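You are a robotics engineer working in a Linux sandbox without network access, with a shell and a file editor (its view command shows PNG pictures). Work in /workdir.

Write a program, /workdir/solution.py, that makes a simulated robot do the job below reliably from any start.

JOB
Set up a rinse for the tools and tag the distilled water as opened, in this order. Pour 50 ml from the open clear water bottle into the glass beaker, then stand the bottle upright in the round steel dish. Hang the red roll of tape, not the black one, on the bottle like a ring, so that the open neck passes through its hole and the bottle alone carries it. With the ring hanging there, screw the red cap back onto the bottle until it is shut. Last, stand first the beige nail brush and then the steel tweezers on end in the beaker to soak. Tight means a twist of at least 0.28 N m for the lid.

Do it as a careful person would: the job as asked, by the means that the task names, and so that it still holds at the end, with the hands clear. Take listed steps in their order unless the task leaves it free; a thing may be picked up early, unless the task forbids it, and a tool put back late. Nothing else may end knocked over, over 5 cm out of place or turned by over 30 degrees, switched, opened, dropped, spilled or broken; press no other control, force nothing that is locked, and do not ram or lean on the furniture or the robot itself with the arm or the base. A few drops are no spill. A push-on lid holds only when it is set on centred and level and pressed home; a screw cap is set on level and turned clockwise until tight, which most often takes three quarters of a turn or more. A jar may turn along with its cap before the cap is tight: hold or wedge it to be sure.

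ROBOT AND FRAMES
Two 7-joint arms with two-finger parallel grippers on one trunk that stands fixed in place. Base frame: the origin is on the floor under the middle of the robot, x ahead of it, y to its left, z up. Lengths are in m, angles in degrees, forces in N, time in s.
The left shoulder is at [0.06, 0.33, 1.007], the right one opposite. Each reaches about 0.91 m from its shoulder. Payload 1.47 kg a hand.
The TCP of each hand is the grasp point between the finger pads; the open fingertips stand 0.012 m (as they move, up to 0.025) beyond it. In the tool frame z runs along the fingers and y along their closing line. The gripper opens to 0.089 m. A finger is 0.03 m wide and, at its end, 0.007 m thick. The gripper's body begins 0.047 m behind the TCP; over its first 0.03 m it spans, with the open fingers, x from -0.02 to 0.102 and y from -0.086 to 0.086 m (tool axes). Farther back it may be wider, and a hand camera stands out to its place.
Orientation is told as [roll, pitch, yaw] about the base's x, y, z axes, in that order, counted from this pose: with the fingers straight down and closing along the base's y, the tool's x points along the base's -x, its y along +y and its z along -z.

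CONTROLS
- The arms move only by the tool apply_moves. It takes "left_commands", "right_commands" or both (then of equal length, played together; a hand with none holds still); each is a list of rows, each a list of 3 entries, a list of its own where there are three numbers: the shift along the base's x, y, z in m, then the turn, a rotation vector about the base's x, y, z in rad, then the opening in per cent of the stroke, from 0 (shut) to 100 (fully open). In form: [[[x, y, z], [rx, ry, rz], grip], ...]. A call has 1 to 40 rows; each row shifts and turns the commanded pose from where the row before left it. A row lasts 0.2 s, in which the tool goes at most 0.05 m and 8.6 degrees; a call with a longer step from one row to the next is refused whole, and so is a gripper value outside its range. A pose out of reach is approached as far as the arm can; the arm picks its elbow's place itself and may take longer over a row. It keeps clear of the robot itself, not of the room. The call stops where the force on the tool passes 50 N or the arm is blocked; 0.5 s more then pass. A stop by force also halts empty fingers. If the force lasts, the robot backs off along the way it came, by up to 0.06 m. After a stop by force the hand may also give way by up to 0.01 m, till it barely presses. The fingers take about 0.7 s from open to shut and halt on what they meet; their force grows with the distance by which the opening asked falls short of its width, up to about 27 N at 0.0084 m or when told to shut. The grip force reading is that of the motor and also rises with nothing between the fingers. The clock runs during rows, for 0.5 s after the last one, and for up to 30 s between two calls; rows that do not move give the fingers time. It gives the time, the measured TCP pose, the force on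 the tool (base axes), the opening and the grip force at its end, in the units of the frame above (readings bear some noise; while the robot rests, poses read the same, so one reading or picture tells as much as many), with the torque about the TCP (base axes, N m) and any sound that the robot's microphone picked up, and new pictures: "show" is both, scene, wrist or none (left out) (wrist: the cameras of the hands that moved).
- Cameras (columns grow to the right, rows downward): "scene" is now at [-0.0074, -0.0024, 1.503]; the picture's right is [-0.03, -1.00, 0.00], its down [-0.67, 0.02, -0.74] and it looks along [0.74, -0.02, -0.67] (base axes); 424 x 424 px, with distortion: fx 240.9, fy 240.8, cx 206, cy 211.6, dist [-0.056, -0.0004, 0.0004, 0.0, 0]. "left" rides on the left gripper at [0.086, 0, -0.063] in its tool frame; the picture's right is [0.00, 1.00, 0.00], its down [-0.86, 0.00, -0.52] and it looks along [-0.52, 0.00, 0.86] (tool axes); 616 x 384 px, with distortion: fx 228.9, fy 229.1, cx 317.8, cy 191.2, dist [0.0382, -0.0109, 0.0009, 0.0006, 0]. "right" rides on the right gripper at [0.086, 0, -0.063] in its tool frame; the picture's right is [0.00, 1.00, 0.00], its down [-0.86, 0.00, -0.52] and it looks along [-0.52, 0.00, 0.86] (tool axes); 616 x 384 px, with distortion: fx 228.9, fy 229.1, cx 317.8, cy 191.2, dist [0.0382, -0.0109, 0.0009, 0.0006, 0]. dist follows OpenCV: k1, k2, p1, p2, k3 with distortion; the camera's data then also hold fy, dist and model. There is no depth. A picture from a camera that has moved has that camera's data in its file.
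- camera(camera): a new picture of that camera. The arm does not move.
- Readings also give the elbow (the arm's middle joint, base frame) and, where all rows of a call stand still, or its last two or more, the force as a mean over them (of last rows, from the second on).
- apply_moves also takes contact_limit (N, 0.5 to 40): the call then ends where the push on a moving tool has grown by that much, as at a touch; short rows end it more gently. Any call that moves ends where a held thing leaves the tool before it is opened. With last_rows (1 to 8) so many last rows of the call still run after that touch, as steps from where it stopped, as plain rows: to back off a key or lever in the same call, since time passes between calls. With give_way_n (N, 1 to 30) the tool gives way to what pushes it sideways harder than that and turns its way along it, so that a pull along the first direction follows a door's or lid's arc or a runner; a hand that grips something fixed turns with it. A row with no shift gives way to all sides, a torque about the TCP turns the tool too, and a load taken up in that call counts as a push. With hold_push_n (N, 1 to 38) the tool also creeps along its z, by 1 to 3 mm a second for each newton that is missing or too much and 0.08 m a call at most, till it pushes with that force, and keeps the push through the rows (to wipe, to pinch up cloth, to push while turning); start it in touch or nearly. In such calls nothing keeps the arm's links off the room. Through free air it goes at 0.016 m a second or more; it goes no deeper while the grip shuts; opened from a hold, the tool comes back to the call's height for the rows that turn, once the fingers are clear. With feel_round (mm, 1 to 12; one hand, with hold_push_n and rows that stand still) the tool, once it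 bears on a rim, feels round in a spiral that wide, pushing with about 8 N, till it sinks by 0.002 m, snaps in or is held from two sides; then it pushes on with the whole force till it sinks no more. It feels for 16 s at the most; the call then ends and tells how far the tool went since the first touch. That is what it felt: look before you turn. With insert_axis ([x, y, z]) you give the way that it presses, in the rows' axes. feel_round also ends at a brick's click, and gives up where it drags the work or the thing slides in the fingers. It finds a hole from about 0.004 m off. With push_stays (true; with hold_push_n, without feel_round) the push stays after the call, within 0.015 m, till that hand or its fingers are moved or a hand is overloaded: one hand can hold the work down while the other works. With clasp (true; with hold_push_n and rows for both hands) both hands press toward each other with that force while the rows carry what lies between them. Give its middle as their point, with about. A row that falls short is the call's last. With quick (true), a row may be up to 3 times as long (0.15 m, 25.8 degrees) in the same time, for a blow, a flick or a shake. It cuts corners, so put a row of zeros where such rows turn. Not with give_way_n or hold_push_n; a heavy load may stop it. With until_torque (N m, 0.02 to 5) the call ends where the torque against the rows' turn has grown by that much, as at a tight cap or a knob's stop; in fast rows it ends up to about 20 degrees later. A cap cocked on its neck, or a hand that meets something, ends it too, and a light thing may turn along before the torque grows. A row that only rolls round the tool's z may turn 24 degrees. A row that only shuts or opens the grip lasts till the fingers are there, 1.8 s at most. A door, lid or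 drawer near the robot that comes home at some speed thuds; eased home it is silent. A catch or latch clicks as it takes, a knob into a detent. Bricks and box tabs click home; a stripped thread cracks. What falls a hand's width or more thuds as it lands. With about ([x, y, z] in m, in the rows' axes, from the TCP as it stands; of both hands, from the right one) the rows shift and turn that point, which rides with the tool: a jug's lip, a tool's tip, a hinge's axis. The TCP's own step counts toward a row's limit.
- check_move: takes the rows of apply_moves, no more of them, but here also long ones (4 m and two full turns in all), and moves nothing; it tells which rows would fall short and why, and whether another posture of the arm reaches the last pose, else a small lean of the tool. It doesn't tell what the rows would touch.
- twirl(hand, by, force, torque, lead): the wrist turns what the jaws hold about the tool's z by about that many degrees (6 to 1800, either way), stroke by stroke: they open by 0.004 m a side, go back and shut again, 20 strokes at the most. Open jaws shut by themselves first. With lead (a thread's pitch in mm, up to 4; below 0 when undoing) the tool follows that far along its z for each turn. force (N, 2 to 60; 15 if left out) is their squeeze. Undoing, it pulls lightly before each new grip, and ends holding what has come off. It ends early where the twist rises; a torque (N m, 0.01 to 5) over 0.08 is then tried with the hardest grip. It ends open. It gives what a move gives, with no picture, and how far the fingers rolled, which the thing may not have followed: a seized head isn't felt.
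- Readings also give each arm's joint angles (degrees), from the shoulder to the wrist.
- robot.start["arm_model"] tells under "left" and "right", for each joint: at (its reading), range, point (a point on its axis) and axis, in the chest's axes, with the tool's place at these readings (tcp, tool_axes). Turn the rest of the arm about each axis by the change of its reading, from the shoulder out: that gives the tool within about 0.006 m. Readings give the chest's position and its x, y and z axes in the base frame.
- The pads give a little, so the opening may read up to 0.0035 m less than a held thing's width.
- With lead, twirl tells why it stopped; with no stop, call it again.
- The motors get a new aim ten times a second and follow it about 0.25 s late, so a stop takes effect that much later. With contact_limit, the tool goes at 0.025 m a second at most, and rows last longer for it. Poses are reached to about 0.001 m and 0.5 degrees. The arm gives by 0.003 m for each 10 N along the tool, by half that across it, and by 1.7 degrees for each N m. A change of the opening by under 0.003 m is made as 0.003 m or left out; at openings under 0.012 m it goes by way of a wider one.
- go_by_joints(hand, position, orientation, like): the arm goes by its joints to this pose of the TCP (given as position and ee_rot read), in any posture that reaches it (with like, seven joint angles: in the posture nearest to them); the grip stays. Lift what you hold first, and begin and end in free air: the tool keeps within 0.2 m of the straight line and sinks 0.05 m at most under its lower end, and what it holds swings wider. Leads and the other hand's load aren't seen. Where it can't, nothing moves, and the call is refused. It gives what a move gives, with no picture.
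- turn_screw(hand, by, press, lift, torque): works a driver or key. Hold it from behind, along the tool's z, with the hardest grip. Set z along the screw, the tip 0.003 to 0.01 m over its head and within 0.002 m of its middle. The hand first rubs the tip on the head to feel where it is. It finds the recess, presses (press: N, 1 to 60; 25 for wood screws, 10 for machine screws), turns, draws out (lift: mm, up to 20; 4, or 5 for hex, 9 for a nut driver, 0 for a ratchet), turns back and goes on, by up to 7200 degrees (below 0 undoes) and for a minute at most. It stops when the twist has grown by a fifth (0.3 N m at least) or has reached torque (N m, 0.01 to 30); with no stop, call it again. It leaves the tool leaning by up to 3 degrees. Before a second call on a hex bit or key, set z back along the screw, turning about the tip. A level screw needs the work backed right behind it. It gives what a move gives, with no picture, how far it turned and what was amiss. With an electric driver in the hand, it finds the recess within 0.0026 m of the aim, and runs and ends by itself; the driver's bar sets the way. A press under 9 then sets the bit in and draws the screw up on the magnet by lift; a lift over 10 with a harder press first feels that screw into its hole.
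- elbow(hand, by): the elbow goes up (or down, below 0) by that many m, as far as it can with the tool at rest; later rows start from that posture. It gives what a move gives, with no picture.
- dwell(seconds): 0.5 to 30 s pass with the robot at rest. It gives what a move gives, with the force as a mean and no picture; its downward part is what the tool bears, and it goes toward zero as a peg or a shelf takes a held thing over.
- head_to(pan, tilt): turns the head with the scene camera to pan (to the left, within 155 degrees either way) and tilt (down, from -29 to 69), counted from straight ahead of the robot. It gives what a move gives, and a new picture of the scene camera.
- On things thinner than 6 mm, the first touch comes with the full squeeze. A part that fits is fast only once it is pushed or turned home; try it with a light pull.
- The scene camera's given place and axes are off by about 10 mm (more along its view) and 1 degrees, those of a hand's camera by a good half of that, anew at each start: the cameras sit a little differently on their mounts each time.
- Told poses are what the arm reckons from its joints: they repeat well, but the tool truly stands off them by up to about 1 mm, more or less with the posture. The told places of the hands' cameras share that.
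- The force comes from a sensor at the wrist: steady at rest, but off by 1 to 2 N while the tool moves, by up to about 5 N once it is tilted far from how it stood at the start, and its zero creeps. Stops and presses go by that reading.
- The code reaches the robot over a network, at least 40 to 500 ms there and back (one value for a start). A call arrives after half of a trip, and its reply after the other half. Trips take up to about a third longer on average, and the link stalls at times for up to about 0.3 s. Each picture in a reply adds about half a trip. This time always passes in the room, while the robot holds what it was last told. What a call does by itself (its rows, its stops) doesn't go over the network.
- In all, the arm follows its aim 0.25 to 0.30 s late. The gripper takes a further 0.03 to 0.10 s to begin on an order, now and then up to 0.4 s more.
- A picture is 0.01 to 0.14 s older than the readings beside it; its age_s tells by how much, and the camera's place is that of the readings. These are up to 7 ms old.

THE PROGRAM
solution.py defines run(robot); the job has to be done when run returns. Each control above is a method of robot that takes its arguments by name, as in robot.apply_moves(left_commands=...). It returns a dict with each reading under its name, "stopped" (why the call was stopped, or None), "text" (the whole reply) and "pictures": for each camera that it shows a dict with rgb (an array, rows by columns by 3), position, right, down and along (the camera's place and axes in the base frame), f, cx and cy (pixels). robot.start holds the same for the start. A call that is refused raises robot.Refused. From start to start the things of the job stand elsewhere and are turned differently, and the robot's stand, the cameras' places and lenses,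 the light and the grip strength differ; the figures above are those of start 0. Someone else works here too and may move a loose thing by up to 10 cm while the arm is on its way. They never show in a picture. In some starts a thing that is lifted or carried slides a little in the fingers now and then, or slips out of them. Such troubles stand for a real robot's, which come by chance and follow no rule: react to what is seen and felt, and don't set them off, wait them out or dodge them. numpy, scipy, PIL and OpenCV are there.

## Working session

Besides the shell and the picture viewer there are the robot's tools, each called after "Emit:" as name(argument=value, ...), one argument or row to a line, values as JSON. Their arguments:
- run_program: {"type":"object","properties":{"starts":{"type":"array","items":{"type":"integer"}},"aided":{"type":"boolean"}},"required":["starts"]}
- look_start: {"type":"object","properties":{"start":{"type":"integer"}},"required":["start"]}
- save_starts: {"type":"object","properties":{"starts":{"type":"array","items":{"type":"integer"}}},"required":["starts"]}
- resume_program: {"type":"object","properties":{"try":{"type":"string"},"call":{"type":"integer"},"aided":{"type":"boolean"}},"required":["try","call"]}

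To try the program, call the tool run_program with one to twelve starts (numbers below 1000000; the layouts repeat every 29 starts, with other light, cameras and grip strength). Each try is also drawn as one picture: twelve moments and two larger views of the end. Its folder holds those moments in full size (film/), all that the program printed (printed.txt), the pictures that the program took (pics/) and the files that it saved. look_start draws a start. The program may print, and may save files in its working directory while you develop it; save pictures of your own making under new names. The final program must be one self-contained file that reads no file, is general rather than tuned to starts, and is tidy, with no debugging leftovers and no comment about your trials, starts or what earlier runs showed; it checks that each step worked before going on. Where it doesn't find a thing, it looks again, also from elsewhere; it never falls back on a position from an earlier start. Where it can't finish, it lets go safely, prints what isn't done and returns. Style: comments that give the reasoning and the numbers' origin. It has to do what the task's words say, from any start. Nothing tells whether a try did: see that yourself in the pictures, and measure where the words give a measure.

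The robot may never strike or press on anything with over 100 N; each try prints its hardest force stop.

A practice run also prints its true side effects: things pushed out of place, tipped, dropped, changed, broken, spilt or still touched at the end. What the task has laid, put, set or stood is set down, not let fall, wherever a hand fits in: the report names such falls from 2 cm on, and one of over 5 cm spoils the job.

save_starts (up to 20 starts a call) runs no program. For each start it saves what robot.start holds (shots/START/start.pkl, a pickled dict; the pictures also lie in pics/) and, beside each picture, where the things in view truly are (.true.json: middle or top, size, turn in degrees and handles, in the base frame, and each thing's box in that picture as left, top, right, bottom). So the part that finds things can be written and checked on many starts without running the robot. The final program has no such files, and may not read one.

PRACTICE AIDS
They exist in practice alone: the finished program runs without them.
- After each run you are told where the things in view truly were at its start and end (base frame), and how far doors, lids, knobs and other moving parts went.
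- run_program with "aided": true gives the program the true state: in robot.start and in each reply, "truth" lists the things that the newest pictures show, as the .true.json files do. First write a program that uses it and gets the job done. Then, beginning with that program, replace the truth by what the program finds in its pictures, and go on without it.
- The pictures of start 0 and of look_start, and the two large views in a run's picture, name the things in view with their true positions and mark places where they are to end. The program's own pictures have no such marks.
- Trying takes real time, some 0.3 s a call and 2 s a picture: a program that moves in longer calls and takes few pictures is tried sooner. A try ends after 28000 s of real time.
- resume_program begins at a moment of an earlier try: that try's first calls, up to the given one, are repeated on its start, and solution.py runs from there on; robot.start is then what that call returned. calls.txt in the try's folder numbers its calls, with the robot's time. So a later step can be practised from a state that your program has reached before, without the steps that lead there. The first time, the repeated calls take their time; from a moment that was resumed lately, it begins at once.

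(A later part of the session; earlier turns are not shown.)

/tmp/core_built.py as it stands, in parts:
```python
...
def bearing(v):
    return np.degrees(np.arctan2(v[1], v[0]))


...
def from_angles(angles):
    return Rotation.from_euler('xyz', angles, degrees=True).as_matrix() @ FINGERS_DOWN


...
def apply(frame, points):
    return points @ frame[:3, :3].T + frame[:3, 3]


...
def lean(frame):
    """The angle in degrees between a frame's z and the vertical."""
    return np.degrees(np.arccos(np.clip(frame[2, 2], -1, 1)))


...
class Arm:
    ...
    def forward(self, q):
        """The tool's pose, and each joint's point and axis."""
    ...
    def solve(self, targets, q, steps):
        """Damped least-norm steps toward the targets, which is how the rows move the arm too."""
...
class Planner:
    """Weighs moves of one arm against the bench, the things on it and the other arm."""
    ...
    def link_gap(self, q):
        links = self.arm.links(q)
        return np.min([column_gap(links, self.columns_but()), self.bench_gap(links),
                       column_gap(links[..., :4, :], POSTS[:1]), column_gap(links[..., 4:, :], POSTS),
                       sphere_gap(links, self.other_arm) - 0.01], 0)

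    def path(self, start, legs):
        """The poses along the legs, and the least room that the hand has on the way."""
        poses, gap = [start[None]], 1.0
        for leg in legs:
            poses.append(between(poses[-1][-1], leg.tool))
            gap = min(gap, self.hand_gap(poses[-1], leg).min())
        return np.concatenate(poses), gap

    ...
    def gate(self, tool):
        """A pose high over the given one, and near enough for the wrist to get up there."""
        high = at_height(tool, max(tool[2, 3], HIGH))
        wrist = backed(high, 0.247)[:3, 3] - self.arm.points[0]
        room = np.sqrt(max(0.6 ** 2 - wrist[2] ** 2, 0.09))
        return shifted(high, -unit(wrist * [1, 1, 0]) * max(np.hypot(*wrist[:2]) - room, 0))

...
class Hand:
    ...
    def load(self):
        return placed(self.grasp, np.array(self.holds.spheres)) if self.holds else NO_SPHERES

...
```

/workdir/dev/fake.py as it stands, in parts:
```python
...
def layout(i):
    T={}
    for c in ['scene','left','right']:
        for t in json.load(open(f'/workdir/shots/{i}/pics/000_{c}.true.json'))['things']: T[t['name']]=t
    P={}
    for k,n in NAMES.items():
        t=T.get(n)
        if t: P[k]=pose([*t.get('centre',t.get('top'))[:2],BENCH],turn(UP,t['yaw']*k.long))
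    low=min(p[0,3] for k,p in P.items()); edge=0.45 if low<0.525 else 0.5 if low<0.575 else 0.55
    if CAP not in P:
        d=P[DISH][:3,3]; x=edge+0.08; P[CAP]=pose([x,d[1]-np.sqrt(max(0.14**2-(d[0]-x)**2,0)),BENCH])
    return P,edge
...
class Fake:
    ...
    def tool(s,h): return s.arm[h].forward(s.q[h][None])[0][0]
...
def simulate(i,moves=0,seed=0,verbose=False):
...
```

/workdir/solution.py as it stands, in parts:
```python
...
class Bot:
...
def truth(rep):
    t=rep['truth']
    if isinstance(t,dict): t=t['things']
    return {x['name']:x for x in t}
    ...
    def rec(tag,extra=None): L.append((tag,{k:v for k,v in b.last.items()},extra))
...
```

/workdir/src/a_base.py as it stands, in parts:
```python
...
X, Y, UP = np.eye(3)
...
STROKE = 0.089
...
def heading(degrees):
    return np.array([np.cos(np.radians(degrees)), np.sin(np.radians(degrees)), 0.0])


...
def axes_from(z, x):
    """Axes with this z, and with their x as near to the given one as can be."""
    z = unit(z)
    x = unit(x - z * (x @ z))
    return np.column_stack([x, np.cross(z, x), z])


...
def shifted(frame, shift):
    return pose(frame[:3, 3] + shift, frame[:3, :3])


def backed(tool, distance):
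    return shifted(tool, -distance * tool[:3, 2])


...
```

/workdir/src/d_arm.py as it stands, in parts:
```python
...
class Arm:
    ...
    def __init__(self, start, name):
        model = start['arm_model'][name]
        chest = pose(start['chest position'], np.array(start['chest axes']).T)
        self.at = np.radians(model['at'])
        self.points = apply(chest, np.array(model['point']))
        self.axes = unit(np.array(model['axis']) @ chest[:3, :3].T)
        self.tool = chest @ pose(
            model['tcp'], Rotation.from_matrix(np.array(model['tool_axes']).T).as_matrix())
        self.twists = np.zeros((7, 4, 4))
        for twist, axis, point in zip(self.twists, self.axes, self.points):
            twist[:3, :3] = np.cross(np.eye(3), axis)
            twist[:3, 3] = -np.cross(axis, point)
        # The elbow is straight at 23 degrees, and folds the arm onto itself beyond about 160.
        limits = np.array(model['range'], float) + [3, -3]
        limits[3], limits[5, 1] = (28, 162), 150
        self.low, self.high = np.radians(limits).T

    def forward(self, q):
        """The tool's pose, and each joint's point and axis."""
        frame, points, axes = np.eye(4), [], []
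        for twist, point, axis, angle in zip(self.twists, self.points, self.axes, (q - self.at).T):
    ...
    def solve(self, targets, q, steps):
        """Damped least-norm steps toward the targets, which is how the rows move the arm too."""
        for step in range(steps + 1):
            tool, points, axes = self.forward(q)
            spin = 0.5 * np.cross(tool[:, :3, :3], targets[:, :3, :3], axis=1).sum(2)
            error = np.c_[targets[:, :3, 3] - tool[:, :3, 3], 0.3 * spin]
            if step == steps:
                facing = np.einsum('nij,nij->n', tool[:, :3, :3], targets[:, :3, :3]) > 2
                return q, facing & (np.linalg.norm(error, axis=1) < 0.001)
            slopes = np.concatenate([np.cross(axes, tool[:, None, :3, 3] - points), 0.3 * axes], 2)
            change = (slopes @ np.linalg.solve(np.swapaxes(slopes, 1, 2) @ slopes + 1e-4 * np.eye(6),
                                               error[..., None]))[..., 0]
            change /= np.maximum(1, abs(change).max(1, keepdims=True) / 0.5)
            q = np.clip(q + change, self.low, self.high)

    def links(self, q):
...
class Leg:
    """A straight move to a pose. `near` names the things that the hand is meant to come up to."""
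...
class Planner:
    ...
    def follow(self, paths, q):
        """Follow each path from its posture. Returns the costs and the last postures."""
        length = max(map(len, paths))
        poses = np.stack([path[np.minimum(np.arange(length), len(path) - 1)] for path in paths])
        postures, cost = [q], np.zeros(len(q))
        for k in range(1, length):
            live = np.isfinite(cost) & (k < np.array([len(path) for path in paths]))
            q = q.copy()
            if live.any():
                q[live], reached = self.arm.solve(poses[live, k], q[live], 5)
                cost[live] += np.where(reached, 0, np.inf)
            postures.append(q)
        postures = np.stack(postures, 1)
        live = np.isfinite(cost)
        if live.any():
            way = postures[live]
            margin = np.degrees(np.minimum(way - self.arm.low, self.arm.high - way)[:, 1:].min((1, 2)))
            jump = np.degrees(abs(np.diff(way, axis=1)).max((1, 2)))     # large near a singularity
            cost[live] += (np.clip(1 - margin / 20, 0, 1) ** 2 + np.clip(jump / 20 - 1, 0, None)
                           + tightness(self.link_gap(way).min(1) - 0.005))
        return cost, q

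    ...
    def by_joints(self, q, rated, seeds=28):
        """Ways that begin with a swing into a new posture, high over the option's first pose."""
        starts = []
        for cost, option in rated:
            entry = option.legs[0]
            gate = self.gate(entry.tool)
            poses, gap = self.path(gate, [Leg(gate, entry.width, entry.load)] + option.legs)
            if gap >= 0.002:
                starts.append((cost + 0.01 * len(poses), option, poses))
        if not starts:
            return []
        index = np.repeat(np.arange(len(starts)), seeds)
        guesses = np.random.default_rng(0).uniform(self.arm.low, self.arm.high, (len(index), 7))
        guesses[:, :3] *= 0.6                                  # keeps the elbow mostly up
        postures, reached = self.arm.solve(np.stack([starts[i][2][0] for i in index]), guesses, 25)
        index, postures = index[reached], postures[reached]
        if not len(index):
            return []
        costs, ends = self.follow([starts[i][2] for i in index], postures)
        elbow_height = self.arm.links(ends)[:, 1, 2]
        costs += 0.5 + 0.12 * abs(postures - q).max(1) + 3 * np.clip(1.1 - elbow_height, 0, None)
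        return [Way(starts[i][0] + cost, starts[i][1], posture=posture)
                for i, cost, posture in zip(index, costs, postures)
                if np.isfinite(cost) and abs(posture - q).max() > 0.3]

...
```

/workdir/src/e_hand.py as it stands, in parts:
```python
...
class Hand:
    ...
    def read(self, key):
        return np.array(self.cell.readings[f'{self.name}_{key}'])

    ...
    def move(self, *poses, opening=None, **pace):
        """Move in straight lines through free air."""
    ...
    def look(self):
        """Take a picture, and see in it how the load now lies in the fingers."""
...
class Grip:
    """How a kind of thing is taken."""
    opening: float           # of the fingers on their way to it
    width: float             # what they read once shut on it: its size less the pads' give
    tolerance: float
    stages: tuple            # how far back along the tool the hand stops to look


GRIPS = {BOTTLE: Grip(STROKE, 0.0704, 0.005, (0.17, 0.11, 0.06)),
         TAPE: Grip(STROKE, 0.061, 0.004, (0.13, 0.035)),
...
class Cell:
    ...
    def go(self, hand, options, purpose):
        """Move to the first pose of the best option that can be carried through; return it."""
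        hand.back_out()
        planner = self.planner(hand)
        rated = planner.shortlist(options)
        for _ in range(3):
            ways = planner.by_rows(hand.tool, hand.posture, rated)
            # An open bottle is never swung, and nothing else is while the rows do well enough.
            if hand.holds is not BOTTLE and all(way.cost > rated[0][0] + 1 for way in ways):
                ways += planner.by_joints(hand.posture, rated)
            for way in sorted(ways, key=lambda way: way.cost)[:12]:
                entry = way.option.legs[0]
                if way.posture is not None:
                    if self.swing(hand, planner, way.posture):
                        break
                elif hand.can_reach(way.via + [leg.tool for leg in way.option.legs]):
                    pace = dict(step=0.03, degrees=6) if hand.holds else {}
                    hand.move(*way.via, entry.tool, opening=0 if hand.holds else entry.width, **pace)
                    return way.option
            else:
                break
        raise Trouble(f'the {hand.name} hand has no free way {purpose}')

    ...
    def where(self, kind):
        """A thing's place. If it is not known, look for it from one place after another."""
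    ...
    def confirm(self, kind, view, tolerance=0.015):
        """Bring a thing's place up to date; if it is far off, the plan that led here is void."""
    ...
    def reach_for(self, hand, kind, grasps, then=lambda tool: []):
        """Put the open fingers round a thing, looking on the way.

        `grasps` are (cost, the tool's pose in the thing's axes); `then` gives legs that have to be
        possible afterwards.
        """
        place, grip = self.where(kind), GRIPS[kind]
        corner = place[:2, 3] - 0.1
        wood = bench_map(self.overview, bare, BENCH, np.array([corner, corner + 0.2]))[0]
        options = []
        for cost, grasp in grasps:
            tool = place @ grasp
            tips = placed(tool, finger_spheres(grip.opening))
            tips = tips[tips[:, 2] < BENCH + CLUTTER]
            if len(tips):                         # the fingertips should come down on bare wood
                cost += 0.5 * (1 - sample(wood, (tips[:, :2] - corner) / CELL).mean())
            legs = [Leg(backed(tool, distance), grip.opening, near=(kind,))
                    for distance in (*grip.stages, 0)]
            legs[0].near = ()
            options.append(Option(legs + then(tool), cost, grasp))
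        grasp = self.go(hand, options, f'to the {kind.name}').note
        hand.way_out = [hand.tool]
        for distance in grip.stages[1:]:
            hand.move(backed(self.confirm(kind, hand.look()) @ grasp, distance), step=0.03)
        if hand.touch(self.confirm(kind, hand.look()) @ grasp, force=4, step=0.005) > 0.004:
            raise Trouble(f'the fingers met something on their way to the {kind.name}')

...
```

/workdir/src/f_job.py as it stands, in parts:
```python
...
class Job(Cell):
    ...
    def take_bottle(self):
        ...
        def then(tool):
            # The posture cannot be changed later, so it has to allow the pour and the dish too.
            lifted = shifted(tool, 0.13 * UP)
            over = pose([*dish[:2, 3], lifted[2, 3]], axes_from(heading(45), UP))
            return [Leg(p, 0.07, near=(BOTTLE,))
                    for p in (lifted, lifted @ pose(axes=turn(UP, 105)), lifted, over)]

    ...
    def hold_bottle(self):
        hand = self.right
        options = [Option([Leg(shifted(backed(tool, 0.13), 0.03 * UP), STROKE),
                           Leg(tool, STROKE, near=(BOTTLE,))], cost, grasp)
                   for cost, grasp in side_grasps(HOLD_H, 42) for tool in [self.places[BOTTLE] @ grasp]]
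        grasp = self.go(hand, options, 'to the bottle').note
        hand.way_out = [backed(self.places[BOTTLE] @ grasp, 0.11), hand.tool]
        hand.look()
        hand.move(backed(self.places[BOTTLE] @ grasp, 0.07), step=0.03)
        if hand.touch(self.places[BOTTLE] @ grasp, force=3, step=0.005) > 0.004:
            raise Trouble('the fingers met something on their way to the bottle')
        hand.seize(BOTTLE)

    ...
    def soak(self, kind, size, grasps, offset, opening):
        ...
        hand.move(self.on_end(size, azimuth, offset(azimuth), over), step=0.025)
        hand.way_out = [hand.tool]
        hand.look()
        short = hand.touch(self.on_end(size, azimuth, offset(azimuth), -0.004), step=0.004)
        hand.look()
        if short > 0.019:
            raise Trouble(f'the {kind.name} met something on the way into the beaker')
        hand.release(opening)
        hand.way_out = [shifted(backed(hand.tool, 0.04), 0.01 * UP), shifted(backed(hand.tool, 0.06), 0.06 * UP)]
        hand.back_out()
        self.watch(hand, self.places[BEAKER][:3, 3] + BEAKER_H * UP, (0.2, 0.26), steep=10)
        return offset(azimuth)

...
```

```bash
cd /workdir; cat > dev/ed.py <<'E'
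def sub(f,a,b):
    f='/workdir/src/'+f; s=open(f).read(); assert s.count(a)==1,(f,a,s.count(a)); open(f,'w').write(s.replace(a,b))
def cut(f,a,b,new):
    f='/workdir/src/'+f; s=open(f).read(); assert s.count(a)==1,(f,a,s.count(a)); i=s.index(a); j=s.index(b,i+1) if b else len(s); open(f,'w').write(s[:i]+new+s[j:])
E
cd dev; python3 - <<'E'
from ed import *
sub('d_arm.py','''        self.low, self.high = np.radians(limits).T
''','''        self.low, self.high = np.radians(limits).T
        # Beyond these, the shoulder is turned over or the wrist is bent backward.
        limits[0, 0], limits[2, 1], limits[5, 0] = -45, 45, 0
        self.easy = np.radians(limits).T
''')
sub('d_arm.py','''            cost[live] += (np.clip(1 - margin / 20, 0, 1) ** 2 + np.clip(jump / 20 - 1, 0, None)
''','''            odd = np.maximum(self.arm.easy[0] - way, way - self.arm.easy[1]).max(1).clip(0, 0.5).sum(1)
            cost[live] += (np.clip(1 - margin / 20, 0, 1) ** 2 + np.clip(jump / 20 - 1, 0, None) + 2 * odd
''')
sub('d_arm.py','''uniform(self.arm.low, self.arm.high, (len(index), 7))
        guesses[:, :3] *= 0.6                                  # keeps the elbow mostly up
''','''uniform(*self.arm.easy, (len(index), 7))
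''')
sub('e_hand.py','rated[0][0] + 1 for','rated[0][0] + 1.3 for')
E
export OMP_NUM_THREADS=1 OPENBLAS_NUM_THREADS=1; python3 fake.py 0; (python3 fake.py $(seq 1 14) > /tmp/f1.txt & python3 fake.py $(seq 15 28) > /tmp/f2.txt; wait); cat /tmp/f1.txt /tmp/f2.txt | cut -c1-330
```

```text
  left to its side cpu 0.2 t 2.7 swings 0 [  37.  -15.  -49.  101.  -11.   89. -131.] [0.46 0.48 1.12]
  right to the bottle cpu 1.1 t 9.4 swings 2 [ 82.  55. -30. 134.  39. -78.  22.] [0.5  0.01 0.89]
  right to the beaker cpu 0.4 t 3.1 swings 0 [ 92.  33. -49. 148.  70. -65.   0.] [ 0.51 -0.22  1.01]
  right to the dish cpu 0.2 t 4.1 swings 0 [ 69.  65. -38.  77.  29. -38.  12.] [0.67 0.22 1.01]
  left to look cpu 0.5 t 7.9 swings 2 [  58.   71. -102.  111.   91.  104.   68.] [0.6  0.33 0.93]
  right to its side cpu 0.4 t 6.9 swings 2 [  71.  -56.  -89.  118.   41.   57. -108.] [ 0.56 -0.44  1.1 ]
  left to the red tape cpu 0.2 t 2.1 swings 0 [  73.   83. -108.  116.   75.  102.   44.] [0.53 0.31 0.91]
  left to the neck cpu 0.3 t 5.1 swings 0 [  56.   58. -101.   71.   61.  109.  -53.] [0.62 0.25 1.07]
  left to the cap cpu 0.3 t 4.7 swings 0 [  80.   61.  -87.   94.   61.   86. -132.] [0.58 0.11 0.91]
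  left to the neck cpu 0.4 t 6.9 swings 0 [  52.   61. -102.   57.   70.  114.   47.] [0.64 0.18 1.08]
  right to the bottle cpu 0.3 t 5.1 swings 1 [  57.   38.  -29.  114.  153.   69. -151.] [0.6  0.11 0.9 ]
  left to its side cpu 0.1 t 2.3 swings 0 [  46.   54. -108.   82.   55.  109.  -18.] [0.56 0.44 1.1 ]
  right to the nail brush cpu 0.2 t 3.7 swings 0 [  23.  -20.  -46.  155.   51.   23. -100.] [ 0.46 -0.42  0.89]
  right to the beaker cpu 0.3 t 6.9 swings 0 [ 37. -13. -33. 142.  72.  22.  79.] [ 0.55 -0.26  0.97]
  right to look cpu 0.2 t 4.3 swings 0 [ 37.  -1. -18. 126. -29.  41.  68.] [ 0.56 -0.22  0.95]
  right to the tweezers cpu 0.1 t 2.5 swings 0 [  2.  30. -20.  93.  16.  50. -21.] [ 0.67 -0.48  0.9 ]
  right to the beaker cpu 0.3 t 4.9 swings 0 [ -40.   48.   14.   88.   75.  104. -133.] [ 0.63 -0.36  0.97]
  right to look cpu 0.2 t 3.1 swings 0 [ -11.   13.   10.  106.   25.   64. -104.] [ 0.59 -0.26  0.95]
  right to its side cpu 0.1 t 2.1 swings 0 [-22.   2.  -1.  96.  25.  79. -88.] [ 0.56 -0.44  1.1 ]
0 cpu 7 t 311 calls 157 swings 7 ml 52 [] ['done']
1 cpu 1 t 13 calls 5 swings 0 ml 0 [] ['pour 50 ml into the beaker: the right hand has no free way to the bottle', 'pour 50 ml into the beaker: the right hand has no free way to the bottle', 'pour 50 ml into the beaker: the right hand has no free way to the bottle', 'pour 50 ml into the beaker: the right hand has no free way to 
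2 cpu 6 t 305 calls 153 swings 6 ml 51 [] ['done']
3 cpu 6 t 294 calls 147 swings 2 ml 50 [] ['done']
4 cpu 0 t 10 calls 4 swings 0 ml 0 [] ['Traceback (most recent call last):\n  File "/workdir/dev/fake.py", line 102, in simulate\n    try: C.run(F)\n         ~~~~~^^^\n  File "/tmp/core_built.py", line 1785, in run\n    steps[0][1]()\n    ~~~~~~~~~~~^^\n  File "/tmp/core_built.py", line 1299, in survey\n    place = find(kind, [s
5 cpu 5 t 294 calls 151 swings 0 ml 54 [] ['done']
6 cpu 2 t 13 calls 5 swings 0 ml 0 [] ['pour 50 ml into the beaker: the right hand has no free way to the bottle', 'pour 50 ml into the beaker: the right hand has no free way to the bottle', 'pour 50 ml into the beaker: the right hand has no free way to the bottle', 'pour 50 ml into the beaker: the right hand has no free way to 
7 cpu 0 t 10 calls 4 swings 0 ml 0 [] ['Traceback (most recent call last):\n  File "/workdir/dev/fake.py", line 102, in simulate\n    try: C.run(F)\n         ~~~~~^^^\n  File "/tmp/core_built.py", line 1785, in run\n    steps[0][1]()\n    ~~~~~~~~~~~^^\n  File "/tmp/core_built.py", line 1299, in survey\n    place = find(kind, [s
8 cpu 7 t 306 calls 157 swings 5 ml 53 [] ['done']
9 cpu 11 t 304 calls 153 swings 4 ml 49 [] ['done']
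10 cpu 3 t 13 calls 5 swings 0 ml 0 [] ['pour 50 ml into the beaker: the right hand has no free way to the bottle', 'pour 50 ml into the beaker: the right hand has no free way to the bottle', 'pour 50 ml into the beaker: the right hand has no free way to the bottle', 'pour 50 ml into the beaker: the right hand has no free way to
11 cpu 13 t 149 calls 117 swings 4 ml 52 [] ['hang the red tape on the bottle: the right hand has no free way to its side', 'hang the red tape on the bottle: the right hand has no free way to its side', 'hang the red tape on the bottle: the right hand has no free way to its side', 'hang the red tape on the bottle: the right hand
12 cpu 3 t 111 calls 93 swings 2 ml 51 [] ['stand the bottle in the dish: the right hand has no free way to the dish', 'stand the bottle in the dish: the right hand has no free way to the dish', 'stand the bottle in the dish: the right hand has no free way to the dish', 'stand the bottle in the dish: the right hand has no free w
13 cpu 2 t 13 calls 5 swings 0 ml 0 [] ['pour 50 ml into the beaker: the right hand has no free way to the bottle', 'pour 50 ml into the beaker: the right hand has no free way to the bottle', 'pour 50 ml into the beaker: the right hand has no free way to the bottle', 'pour 50 ml into the beaker: the right hand has no free way to
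14 cpu 0 t 10 calls 4 swings 0 ml 0 [] ['Traceback (most recent call last):\n  File "/workdir/dev/fake.py", line 102, in simulate\n    try: C.run(F)\n         ~~~~~^^^\n  File "/tmp/core_built.py", line 1785, in run\n    steps[0][1]()\n    ~~~~~~~~~~~^^\n  File "/tmp/core_built.py", line 1299, in survey\n    place = find(kind, [
15 cpu 0 t 10 calls 4 swings 0 ml 0 [] ['Traceback (most recent call last):\n  File "/workdir/dev/fake.py", line 102, in simulate\n    try: C.run(F)\n         ~~~~~^^^\n  File "/tmp/core_built.py", line 1785, in run\n    steps[0][1]()\n    ~~~~~~~~~~~^^\n  File "/tmp/core_built.py", line 1299, in survey\n    place = find(kind, [
16 cpu 3 t 13 calls 5 swings 0 ml 0 [] ['pour 50 ml into the beaker: the right hand has no free way to the bottle', 'pour 50 ml into the beaker: the right hand has no free way to the bottle', 'pour 50 ml into the beaker: the right hand has no free way to the bottle', 'pour 50 ml into the beaker: the right hand has no free way to
17 cpu 3 t 13 calls 5 swings 0 ml 0 [] ['pour 50 ml into the beaker: the right hand has no free way to the bottle', 'pour 50 ml into the beaker: the right hand has no free way to the bottle', 'pour 50 ml into the beaker: the right hand has no free way to the bottle', 'pour 50 ml into the beaker: the right hand has no free way to
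18 cpu 3 t 13 calls 5 swings 0 ml 0 [] ['pour 50 ml into the beaker: the right hand has no free way to the bottle', 'pour 50 ml into the beaker: the right hand has no free way to the bottle', 'pour 50 ml into the beaker: the right hand has no free way to the bottle', 'pour 50 ml into the beaker: the right hand has no free way to
19 cpu 3 t 13 calls 5 swings 0 ml 0 [] ['pour 50 ml into the beaker: the right hand has no free way to the bottle', 'pour 50 ml into the beaker: the right hand has no free way to the bottle', 'pour 50 ml into the beaker: the right hand has no free way to the bottle', 'pour 50 ml into the beaker: the right hand has no free way to
20 cpu 3 t 13 calls 5 swings 0 ml 0 [] ['pour 50 ml into the beaker: the right hand has no free way to the bottle', 'pour 50 ml into the beaker: the right hand has no free way to the bottle', 'pour 50 ml into the beaker: the right hand has no free way to the bottle', 'pour 50 ml into the beaker: the right hand has no free way to
21 cpu 2 t 13 calls 5 swings 0 ml 0 [] ['pour 50 ml into the beaker: the right hand has no free way to the bottle', 'pour 50 ml into the beaker: the right hand has no free way to the bottle', 'pour 50 ml into the beaker: the right hand has no free way to the bottle', 'pour 50 ml into the beaker: the right hand has no free way to
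22 cpu 3 t 13 calls 5 swings 0 ml 0 [] ['pour 50 ml into the beaker: the right hand has no free way to the bottle', 'pour 50 ml into the beaker: the right hand has no free way to the bottle', 'pour 50 ml into the beaker: the right hand has no free way to the bottle', 'pour 50 ml into the beaker: the right hand has no free way to
23 cpu 3 t 13 calls 5 swings 0 ml 0 [] ['pour 50 ml into the beaker: the right hand has no free way to the bottle', 'pour 50 ml into the beaker: the right hand has no free way to the bottle', 'pour 50 ml into the beaker: the right hand has no free way to the bottle', 'pour 50 ml into the beaker: the right hand has no free way to
24 cpu 0 t 10 calls 4 swings 0 ml 0 [] ['Traceback (most recent call last):\n  File "/workdir/dev/fake.py", line 102, in simulate\n    try: C.run(F)\n         ~~~~~^^^\n  File "/tmp/core_built.py", line 1785, in run\n    steps[0][1]()\n    ~~~~~~~~~~~^^\n  File "/tmp/core_built.py", line 1299, in survey\n    place = find(kind, [
25 cpu 8 t 325 calls 172 swings 6 ml 49 [] ['done']
26 cpu 2 t 13 calls 5 swings 0 ml 0 [] ['pour 50 ml into the beaker: the right hand has no free way to the bottle', 'pour 50 ml into the beaker: the right hand has no free way to the bottle', 'pour 50 ml into the beaker: the right hand has no free way to the bottle', 'pour 50 ml into the beaker: the right hand has no free way to
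27 cpu 7 t 304 calls 152 swings 6 ml 50 [] ['done']
28 cpu 0 t 11 calls 4 swings 0 ml 0 [] ['Traceback (most recent call last):\n  File "/workdir/dev/fake.py", line 102, in simulate\n    try: C.run(F)\n         ~~~~~^^^\n  File "/tmp/core_built.py", line 1785, in run\n    steps[0][1]()\n    ~~~~~~~~~~~^^\n  File "/tmp/core_built.py", line 1299, in survey\n    place = find(kind, [
```

```bash
cd /workdir/dev; export OMP_NUM_THREADS=1 OPENBLAS_NUM_THREADS=1; python3 - <<'E'
from fake import *
for i in (4,7,14,15,24,28):
    P,e=layout(i); print(i,[k.name for k in KINDS if k not in P], {t['name'] for c in ['scene','left','right'] for t in json.load(open(f'/workdir/shots/{i}/pics/000_{c}.true.json'))['things']})
jr=C.Planner.joint_route; bj=C.Planner.by_joints; sl=C.Planner.shortlist
def jr2(s,a,b,leg):
    r=jr(s,a,b,leg); print('   route',np.degrees(a).round(),np.degrees(b).round(),None if r is None else len(r), s.arm.forward(np.array([a,b]))[0][:,:3,3].ravel()); return r
def bj2(s,q,rated):
    r=bj(s,q,rated); print('  joints',len(rated),len(r),np.sort([w.cost for w in r])[:5]); return r
C.Planner.joint_route=jr2; C.Planner.by_joints=bj2
import io,contextlib
for i in (1,6,13):
    f=io.StringIO()
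    with contextlib.redirect_stdout(f): simulate(i,verbose=True)
    print('\n'.join(f.getvalue().split('\n')[:9]))
E
```

```text
4 ['beaker'] {'nail brush', 'parts dish', 'insulating tape', 'lab beaker', 'distilled water bottle', 'tweezers'}
7 ['beaker'] {'nail brush', 'parts dish', 'insulating tape', 'lab beaker', 'distilled water bottle', 'tweezers'}
14 ['beaker'] {'nail brush', 'parts dish', 'insulating tape', 'lab beaker', 'distilled water bottle', 'tweezers'}
15 ['beaker'] {'nail brush', 'parts dish', 'lid', 'insulating tape', 'lab beaker', 'distilled water bottle', 'tweezers'}
24 ['beaker'] {'nail brush', 'parts dish', 'lid', 'insulating tape', 'lab beaker', 'distilled water bottle', 'tweezers'}
28 ['beaker'] {'nail brush', 'parts dish', 'insulating tape', 'lab beaker', 'distilled water bottle', 'tweezers'}
  left to its side cpu 0.2 t 2.7 swings 0 [  48.  -19.  -56.  101.  -16.   90. -127.] [0.46 0.48 1.12]
  joints 9 0 []
  right to the bottle cpu 0.5 t 0.0 swings 0 [  28.   28.  -55.   70.   44.  115. -168.] [ 0.56 -0.3   1.1 ]
  joints 9 0 []
  right to the bottle cpu 0.5 t 0.0 swings 0 [  28.   28.  -55.   70.   44.  115. -168.] [ 0.56 -0.3   1.1 ]
  joints 9 0 []
  right to the bottle cpu 0.5 t 0.0 swings 0 [  28.   28.  -55.   70.   44.  115. -168.] [ 0.56 -0.3   1.1 ]
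  joints 9 0 []
  right to the bottle cpu 0.5 t 0.0 swings 0 [  28.   28.  -55.   70.   44.  115. -168.] [ 0.56 -0.3   1.1 ]
  left to its side cpu 0.2 t 2.7 swings 0 [  34.  -14.  -47.  101.  -10.   88. -132.] [0.46 0.48 1.12]
  joints 13 0 []
  right to the bottle cpu 0.7 t 0.0 swings 0 [  28.   28.  -54.   70.   43.  115. -168.] [ 0.56 -0.3   1.1 ]
  joints 13 0 []
  right to the bottle cpu 0.7 t 0.0 swings 0 [  28.   28.  -54.   70.   43.  115. -168.] [ 0.56 -0.3   1.1 ]
  joints 13 0 []
  right to the bottle cpu 0.7 t 0.0 swings 0 [  28.   28.  -54.   70.   43.  115. -168.] [ 0.56 -0.3   1.1 ]
  joints 13 0 []
  right to the bottle cpu 0.7 t 0.0 swings 0 [  28.   28.  -54.   70.   43.  115. -168.] [ 0.56 -0.3   1.1 ]
  left to its side cpu 0.2 t 2.7 swings 0 [  50.  -20.  -58.  101.  -17.   90. -126.] [0.46 0.48 1.12]
  joints 9 0 []
  right to the bottle cpu 0.5 t 0.0 swings 0 [  27.   27.  -53.   70.   43.  115. -168.] [ 0.56 -0.3   1.1 ]
  joints 9 0 []
  right to the bottle cpu 0.3 t 0.0 swings 0 [  27.   27.  -53.   70.   43.  115. -168.] [ 0.56 -0.3   1.1 ]
  joints 9 0 []
  right to the bottle cpu 0.3 t 0.0 swings 0 [  27.   27.  -53.   70.   43.  115. -168.] [ 0.56 -0.3   1.1 ]
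  joints 9 0 []
  right to the bottle cpu 0.3 t 0.0 swings 0 [  27.   27.  -53.   70.   43.  115. -168.] [ 0.56 -0.3   1.1 ]
```

```bash
cd /workdir/dev; export OMP_NUM_THREADS=1 OPENBLAS_NUM_THREADS=1; sed -i "s/        t=T.get(n)$/        t=T.get(n,T.get('lab '+n))/" fake.py; python3 - <<'E'
from fake import *
def bj2(s,q,rated,seeds=28):
    self=s
    for cost,option in rated[:6]:
        entry=option.legs[0]; gate=self.gate(entry.tool)
        poses,gap=self.path(gate,[Leg(gate,entry.width,entry.load)]+option.legs)
        g=np.random.default_rng(0).uniform(*self.arm.easy,(200,7))
        Q,ok=self.arm.solve(np.tile(gate,(200,1,1)),g,25); Q=Q[ok]; alive=[]; live=np.ones(len(Q),bool); mg=np.ones(len(Q))
        for p in poses:
            Q,o=self.arm.solve(np.tile(p,(len(Q),1,1)),Q,5); live&=o; mg=np.minimum(mg,self.link_gap(Q)); alive.append((int(live.sum()),int((live&(mg>0.007)).sum())))
        print(round(bearing(entry.tool[:3,2])),round(cost,2),gate[:3,3],round(gap,3),ok.sum(),alive[::3])
    raise SystemExit
C.Planner.by_joints=bj2
for i in (1,6,13):
    try: simulate(i,verbose=False)
    except SystemExit: pass
E
```

```text
40 0.13 [ 0.41 -0.19  1.12] 0.028 24 [(24, 24), (0, 0), (0, 0), (0, 0), (0, 0), (0, 0), (0, 0), (0, 0), (0, 0), (0, 0), (0, 0), (0, 0), (0, 0), (0, 0), (0, 0)]
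20 0.18 [ 0.38 -0.14  1.12] 0.023 21 [(21, 21), (0, 0), (0, 0), (0, 0), (0, 0), (0, 0), (0, 0), (0, 0), (0, 0), (0, 0), (0, 0), (0, 0), (0, 0), (0, 0), (0, 0)]
10 0.18 [ 0.37 -0.11  1.12] 0.039 38 [(38, 19), (22, 10), (9, 0), (8, 0), (6, 0), (6, 0), (6, 0), (6, 0), (6, 0), (6, 0), (6, 0), (6, 0), (6, 0), (1, 0), (0, 0)]
0 0.28 [ 0.37 -0.08  1.12] 0.034 85 [(85, 39), (33, 18), (16, 3), (11, 1), (8, 1), (7, 1), (7, 1), (7, 1), (7, 1), (7, 1), (7, 1), (7, 1), (7, 1), (7, 1), (1, 1)]
-20 0.48 [ 0.38 -0.02  1.12] 0.044 99 [(99, 29), (72, 24), (69, 17), (65, 14), (65, 14), (65, 14), (65, 14), (35, 0), (27, 0), (22, 0), (22, 0), (22, 0), (22, 0), (21, 0), (16, 0)]
50 0.57 [ 0.43 -0.21  1.12] 0.017 55 [(55, 55), (22, 22), (15, 15), (15, 15), (9, 9), (9, 9), (9, 9), (8, 8), (3, 3), (3, 3), (3, 3), (3, 3), (3, 3), (0, 0), (0, 0)]
30 0.03 [ 0.41 -0.09  1.12] 0.06 28 [(28, 28), (0, 0), (0, 0), (0, 0), (0, 0), (0, 0), (0, 0), (0, 0), (0, 0), (0, 0), (0, 0), (0, 0), (0, 0), (0, 0), (0, 0)]
40 0.07 [ 0.43 -0.12  1.12] 0.056 39 [(39, 39), (3, 3), (0, 0), (0, 0), (0, 0), (0, 0), (0, 0), (0, 0), (0, 0), (0, 0), (0, 0), (0, 0), (0, 0), (0, 0), (0, 0)]
20 0.13 [ 0.4  -0.07  1.12] 0.064 71 [(71, 43), (28, 15), (6, 4), (4, 0), (4, 0), (4, 0), (4, 0), (4, 0), (4, 0), (4, 0), (4, 0), (4, 0), (4, 0), (0, 0), (0, 0)]
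50 0.17 [ 0.45 -0.14  1.12] 0.053 88 [(88, 88), (49, 49), (23, 23), (13, 13), (13, 13), (13, 13), (13, 13), (11, 11), (0, 0), (0, 0), (0, 0), (0, 0), (0, 0), (0, 0), (0, 0)]
10 0.23 [ 0.39 -0.04  1.12] 0.06 102 [(102, 52), (76, 36), (64, 27), (43, 21), (35, 19), (32, 16), (32, 16), (17, 1), (17, 1), (17, 1), (17, 1), (17, 1), (17, 1), (11, 1), (5, 0)]
60 0.27 [ 0.47 -0.16  1.12] 0.052 128 [(128, 116), (95, 84), (87, 78), (60, 51), (42, 33), (35, 26), (35, 26), (34, 25), (34, 25), (34, 25), (34, 25), (34, 25), (34, 25), (30, 21), (0, 0)]
30 0.02 [ 0.56 -0.07  1.12] 0.037 93 [(93, 65), (62, 41), (30, 24), (27, 22), (24, 13), (23, 6), (23, 6), (23, 6), (22, 5), (21, 4), (21, 4), (21, 4), (18, 1), (17, 0)]
20 0.08 [ 0.55 -0.04  1.12] 0.045 100 [(100, 61), (70, 50), (40, 26), (32, 18), (32, 18), (32, 5), (32, 5), (27, 0), (27, 0), (27, 0), (27, 0), (27, 0), (27, 0), (25, 0)]
40 0.12 [ 0.58 -0.09  1.12] 0.033 101 [(101, 91), (89, 80), (62, 59), (43, 43), (37, 35), (34, 29), (34, 29), (25, 20), (23, 18), (20, 15), (20, 15), (20, 15), (19, 15), (16, 12)]
10 0.18 [ 0.54 -0.01  1.12] 0.052 113 [(113, 45), (88, 40), (75, 34), (54, 23), (52, 21), (50, 12), (50, 12), (40, 2), (38, 0), (38, 0), (38, 0), (38, 0), (38, 0), (23, 0)]
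0 0.28 [0.54 0.02 1.12] 0.052 121 [(121, 58), (98, 48), (89, 42), (77, 38), (74, 37), (74, 35), (69, 30), (43, 6), (36, 0), (33, 0), (33, 0), (33, 0), (32, 0), (21, 0)]
-10 0.38 [0.54 0.05 1.12] 0.052 111 [(111, 54), (98, 46), (80, 35), (75, 33), (75, 33), (75, 32), (69, 26), (45, 11), (33, 1), (33, 1), (33, 1), (33, 1), (33, 1), (13, 1)]
```

```bash
cd /workdir/dev; export OMP_NUM_THREADS=1 OPENBLAS_NUM_THREADS=1; python3 - <<'E'
from ed import *
sub('d_arm.py','''        for step in range(steps + 1):
            tool, points''','''        free = np.ones(q.shape)
        for step in range(steps + 1):
            tool, points''')
sub('d_arm.py','''0.3 * axes], 2)
''','''0.3 * axes], 2)
            slopes *= free[..., None]
''')
sub('d_arm.py','''            q = np.clip(q + change, self.low, self.high)
''','''            # A joint that has run into its limit sits the next step out.
            q, wanted = np.clip(q + change, self.low, self.high), q + change
            free = np.where(q == wanted, 1.0, 0.02)
''')
sub('d_arm.py','q[live], 5)','q[live], 7)')
sub('d_arm.py','''            if step == steps:
                facing = np.einsum('nij,nij->n', tool[:, :3, :3], targets[:, :3, :3]) > 2
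                return q, facing & (np.linalg.norm(error, axis=1) < 0.001)
''','''            reached = np.linalg.norm(error, axis=1) < 0.001
            if step == steps or (step and reached.all()):
                return q, reached & (np.einsum('nij,nij->n', tool[:, :3, :3], targets[:, :3, :3]) > 2)
''')
sub('e_hand.py','''    stages: tuple            # how far back along the tool the hand stops to look
''','''    stages: tuple            # where the hand stops to look: (back along the tool, up)
''')
cut('e_hand.py','GRIPS = {','\n\n# ---','''GRIPS = {BOTTLE: Grip(STROKE, 0.0704, 0.005, ((0.11, 0.13), (0.09, 0.04), (0.06, 0))),
         TAPE: Grip(STROKE, 0.061, 0.004, ((0.13, 0), (0.035, 0))),
         CAP: Grip(0.06, 0.0346, 0.003, ((0.13, 0), (0.035, 0))),
         NAIL_BRUSH: Grip(0.06, 0.036, 0.003, ((0.09, 0.06), (0.04, 0.01))),
         STEEL_TWEEZERS: Grip(0.035, 0.0048, 0.003, ((0.07, 0.05), (0.02, 0.01)))}
''')
sub('e_hand.py','''            legs = [Leg(backed(tool, distance), grip.opening, near=(kind,))
                    for distance in (*grip.stages, 0)]
''','''            legs = [Leg(backed(tool, *stage), grip.opening, near=(kind,))
                    for stage in (*grip.stages, (0, 0))]
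''')
sub('e_hand.py','''        for distance in grip.stages[1:]:
            hand.move(backed(self.confirm(kind, hand.look()) @ grasp, distance), step=0.03)
''','''        for stage in grip.stages[1:]:
            hand.move(backed(self.confirm(kind, hand.look()) @ grasp, *stage), step=0.03)
''')
sub('a_base.py','''def backed(tool, distance):
    return shifted(tool, -distance * tool[:3, 2])''','''def backed(tool, distance, up=0.0):
    return shifted(tool, up * UP - distance * tool[:3, 2])''')
sub('f_job.py',"axes_from(heading(45), UP))","\n                        axes_from(heading(bearing(dish[:3, 3] - hand.arm.points[0]) + 5), UP))")
sub('f_job.py',"lifted[2, 3]], \n","lifted[2, 3]],\n")
sub('f_job.py',"shifted(backed(tool, 0.13), 0.03 * UP)","backed(tool, 0.13, 0.03)")
sub('f_job.py',"[shifted(backed(hand.tool, 0.04), 0.01 * UP), shifted(backed(hand.tool, 0.06), 0.06 * UP)]","[backed(hand.tool, 0.04, 0.01), backed(hand.tool, 0.06, 0.06)]")
E
cat > all.sh <<'E'
export OMP_NUM_THREADS=1 OPENBLAS_NUM_THREADS=1; cd /workdir/dev
(python3 fake.py $(seq 0 14) > /tmp/f1.txt & sleep 1; python3 fake.py $(seq 15 28) > /tmp/f2.txt; wait); cat /tmp/f1.txt /tmp/f2.txt | cut -c1-${W:-200}
E
bash all.sh
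```

```text
0 cpu 5 t 294 calls 147 swings 0 ml 54 [] ['done']
1 cpu 3 t 260 calls 136 swings 0 ml 49 [] ['stand the tweezers in the beaker: the right hand has no free way to the tweezers', 'stand the tweezers in the beaker: the right hand has no free way to the 
2 cpu 4 t 307 calls 162 swings 2 ml 49 [] ['done']
3 cpu 4 t 295 calls 147 swings 2 ml 50 [] ['done']
4 cpu 4 t 308 calls 166 swings 1 ml 53 [] ['done']
5 cpu 5 t 294 calls 151 swings 0 ml 54 [] ['done']
6 cpu 6 t 296 calls 148 swings 0 ml 54 [] ['done']
7 cpu 6 t 300 calls 151 swings 0 ml 54 [] ['done']
8 cpu 6 t 293 calls 146 swings 0 ml 49 [] ['done']
9 cpu 6 t 292 calls 143 swings 0 ml 48 [] ['done']
10 cpu 7 t 300 calls 148 swings 2 ml 47 [] ['done']
11 cpu 4 t 293 calls 151 swings 0 ml 51 [] ['done']
12 cpu 4 t 298 calls 149 swings 2 ml 48 [] ['done']
13 cpu 4 t 299 calls 149 swings 1 ml 50 [] ['done']
14 cpu 3 t 290 calls 147 swings 0 ml 48 [] ['done']
15 cpu 5 t 302 calls 149 swings 0 ml 53 [] ['done']
16 cpu 5 t 293 calls 143 swings 0 ml 43 [] ['done']
17 cpu 5 t 300 calls 160 swings 1 ml 51 [] ['done']
18 cpu 4 t 300 calls 147 swings 2 ml 48 [] ['done']
19 cpu 4 t 300 calls 152 swings 2 ml 51 [] ['done']
20 cpu 6 t 298 calls 152 swings 1 ml 55 [] ['done']
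21 cpu 6 t 309 calls 161 swings 2 ml 48 [] ['done']
22 cpu 5 t 299 calls 152 swings 1 ml 54 [] ['done']
23 cpu 7 t 299 calls 148 swings 2 ml 47 [] ['done']
24 cpu 6 t 289 calls 146 swings 1 ml 47 [] ['done']
25 cpu 7 t 323 calls 172 swings 6 ml 49 [] ['done']
26 cpu 6 t 292 calls 143 swings 0 ml 47 [] ['done']
27 cpu 6 t 292 calls 143 swings 1 ml 47 [] ['done']
28 cpu 6 t 301 calls 151 swings 3 ml 49 [] ['done']
```

```bash
cd /workdir; cat > dev/wrap.py <<'E'


# ---- dev wrapper (not part of the final program)
import pickle as _pickle, sys as _sys, traceback as _tb, time as _time
_core_run, _core_fit, _core_candidates, _core_print = run, fit, candidates, print
_NAMES = {'distilled water bottle': 'bottle', 'beaker': 'beaker', 'parts dish': 'dish', 'insulating tape': 'red tape', 'lid': 'cap', 'nail brush': 'nail brush', 'tweezers': 'tweezers'}
_MID = {'bottle': 0.1215, 'beaker': 0.095, 'dish': 0.02, 'red tape': 0.0095, 'cap': 0.011, 'nail brush': 0.017, 'tweezers': 0.0045}
_LOG = None
def _log(*a): _core_print(*a, file=_LOG, flush=True)
def _mm(v): return '(' + ','.join(f'{1000 * x:.1f}' for x in v) + ')'
def _who():
    f, names = _sys._getframe(2), []
    while f:
        n = f.f_code.co_name
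        if n in ('run', '_core_run'): break
        if n not in ('call', 'command', 'play', '<listcomp>', '<genexpr>'): names.append(n)
        f = f.f_back
    return '/'.join(names[::-1])
class _Recorder:
    def __init__(s, robot):
        s.robot, s.start, s.Refused, s.n, s.calls, s.truth = robot, robot.start, robot.Refused, 0, [], {}
        s.keep('start', {}, robot.start)
    def keep(s, name, args, r):
        r = dict(r)
        if r.get('pictures'): r['pictures'] = {c: {k: v for k, v in p.items() if k != 'rgb'} for c, p in r['pictures'].items()}
        s.calls.append((name, args, r))
        T = r.get('truth') or []
        for t in (T['things'] if isinstance(T, dict) else T):
            n = _NAMES.get(t['name'])
            if n and not (n == 'red tape' and t['size'][0] < 0.058) and r.get('pictures'):
                c = np.array(t.get('centre', t.get('top')))
                old = s.truth.get(n)
                if old is not None and np.linalg.norm(c - old[0]) > 0.0015 and name != 'start': _log(f'      TRUE {n} {_mm(old[0])} -> {_mm(c)} yaw {t.get("yaw")} tilt {t.get("tilt")}')
                s.truth[n] = (c, t.get('yaw'), t.get('tilt'), s.n)
    def __getattr__(s, name):
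        def call(**args):
            s.n += 1
            try: r = getattr(s.robot, name)(**args)
            except s.Refused as e:
                s.calls.append((name, args, e.__class__.__name__ + str(e))); _log(s.n, _who(), name, 'REFUSED', e); raise
            h = args.get('hand') or ('left' if 'left_commands' in args else 'right'); info = ''
            if name == 'camera': info = args['camera']
            elif name == 'check_move': info = ' '.join(str(v) for k, v in r.items() if 'short' in k)[:300]
            elif name == 'dwell':
                z = from_angles(r['right_ee_rot'])[:, 2]
                info = f"{(np.array(r['right_torque']) + np.cross(LEVER * z, r['right_ft_force'])) @ np.cross(UP, z) / LEVER:.2f} {-r['right_mean force'][2]:.2f}"
            else:
                R = from_angles(r[h + '_ee_rot'])
                info = f"{h[0]} {_mm(r[h + '_position'])} x^{np.degrees(np.arccos(np.clip(R[2, 0], -1, 1))):.1f} w{r[h + '_gripper_width'] * 1000:.1f} F{r[h + '_ft_force']} q{[round(a) for a in r[h + '_joint angles']]}".replace(', ', ',')
                if name == 'twirl': info += f" rolled {r.get('fingers rolled')} strokes {r.get('strokes')}"
            _log(s.n, f"{r.get('t', 0):.1f}", _who(), info, *(['STOP', r['stopped'][:140]] if r.get('stopped') else []), *[l for l in r.get('text', '').split('\n') if 'heard' in l])
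            s.keep(name, args, r)
            return r
        return call
def run(robot):
    global _LOG, fit, candidates, print
    _LOG = open('log.txt', 'w'); rec = _Recorder(robot)
    def fit(kind, views, guess, *a, **k):
        place, support = _core_fit(kind, views, guess, *a, **k)
        mid = apply(place, _MID[kind.name] * UP); t = rec.truth.get(kind.name)
        _log(f'      fit {kind.name} {support:.2f} at {_mm(mid)} lean {lean(place):.1f} d{_mm(place[:3, 3] - guess[:3, 3])}' + (f' err {_mm(mid - t[0])}' + '?' * (t[3] != rec.n) if t else ''))
        return place, support
    def candidates(kind, *a, **k):
        c = _core_candidates(kind, *a, **k); _log(f'      cand {kind.name}', [round(float(s), 2) for s, _ in c]); return c
    def print(*a): _core_print(*a); _log('>>>', *a)
    try: _core_run(rec)
    except Exception: _tb.print_exc(); _log(_tb.format_exc())
    _pickle.dump(rec.calls, open('calls.pkl', 'wb'))
E
cat > build.sh <<'E'
#!/bin/sh
# ./build.sh dev -> with the logging wrapper; ./build.sh -> the final program
cd /workdir; cat src/*.py > solution.py
[ "$1" = dev ] && cat dev/wrap.py >> solution.py
python3 -c "import ast;ast.parse(open('/workdir/solution.py').read())"; wc -l solution.py
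E
chmod +x build.sh; ./build.sh dev
```

```text
1863 solution.py
```

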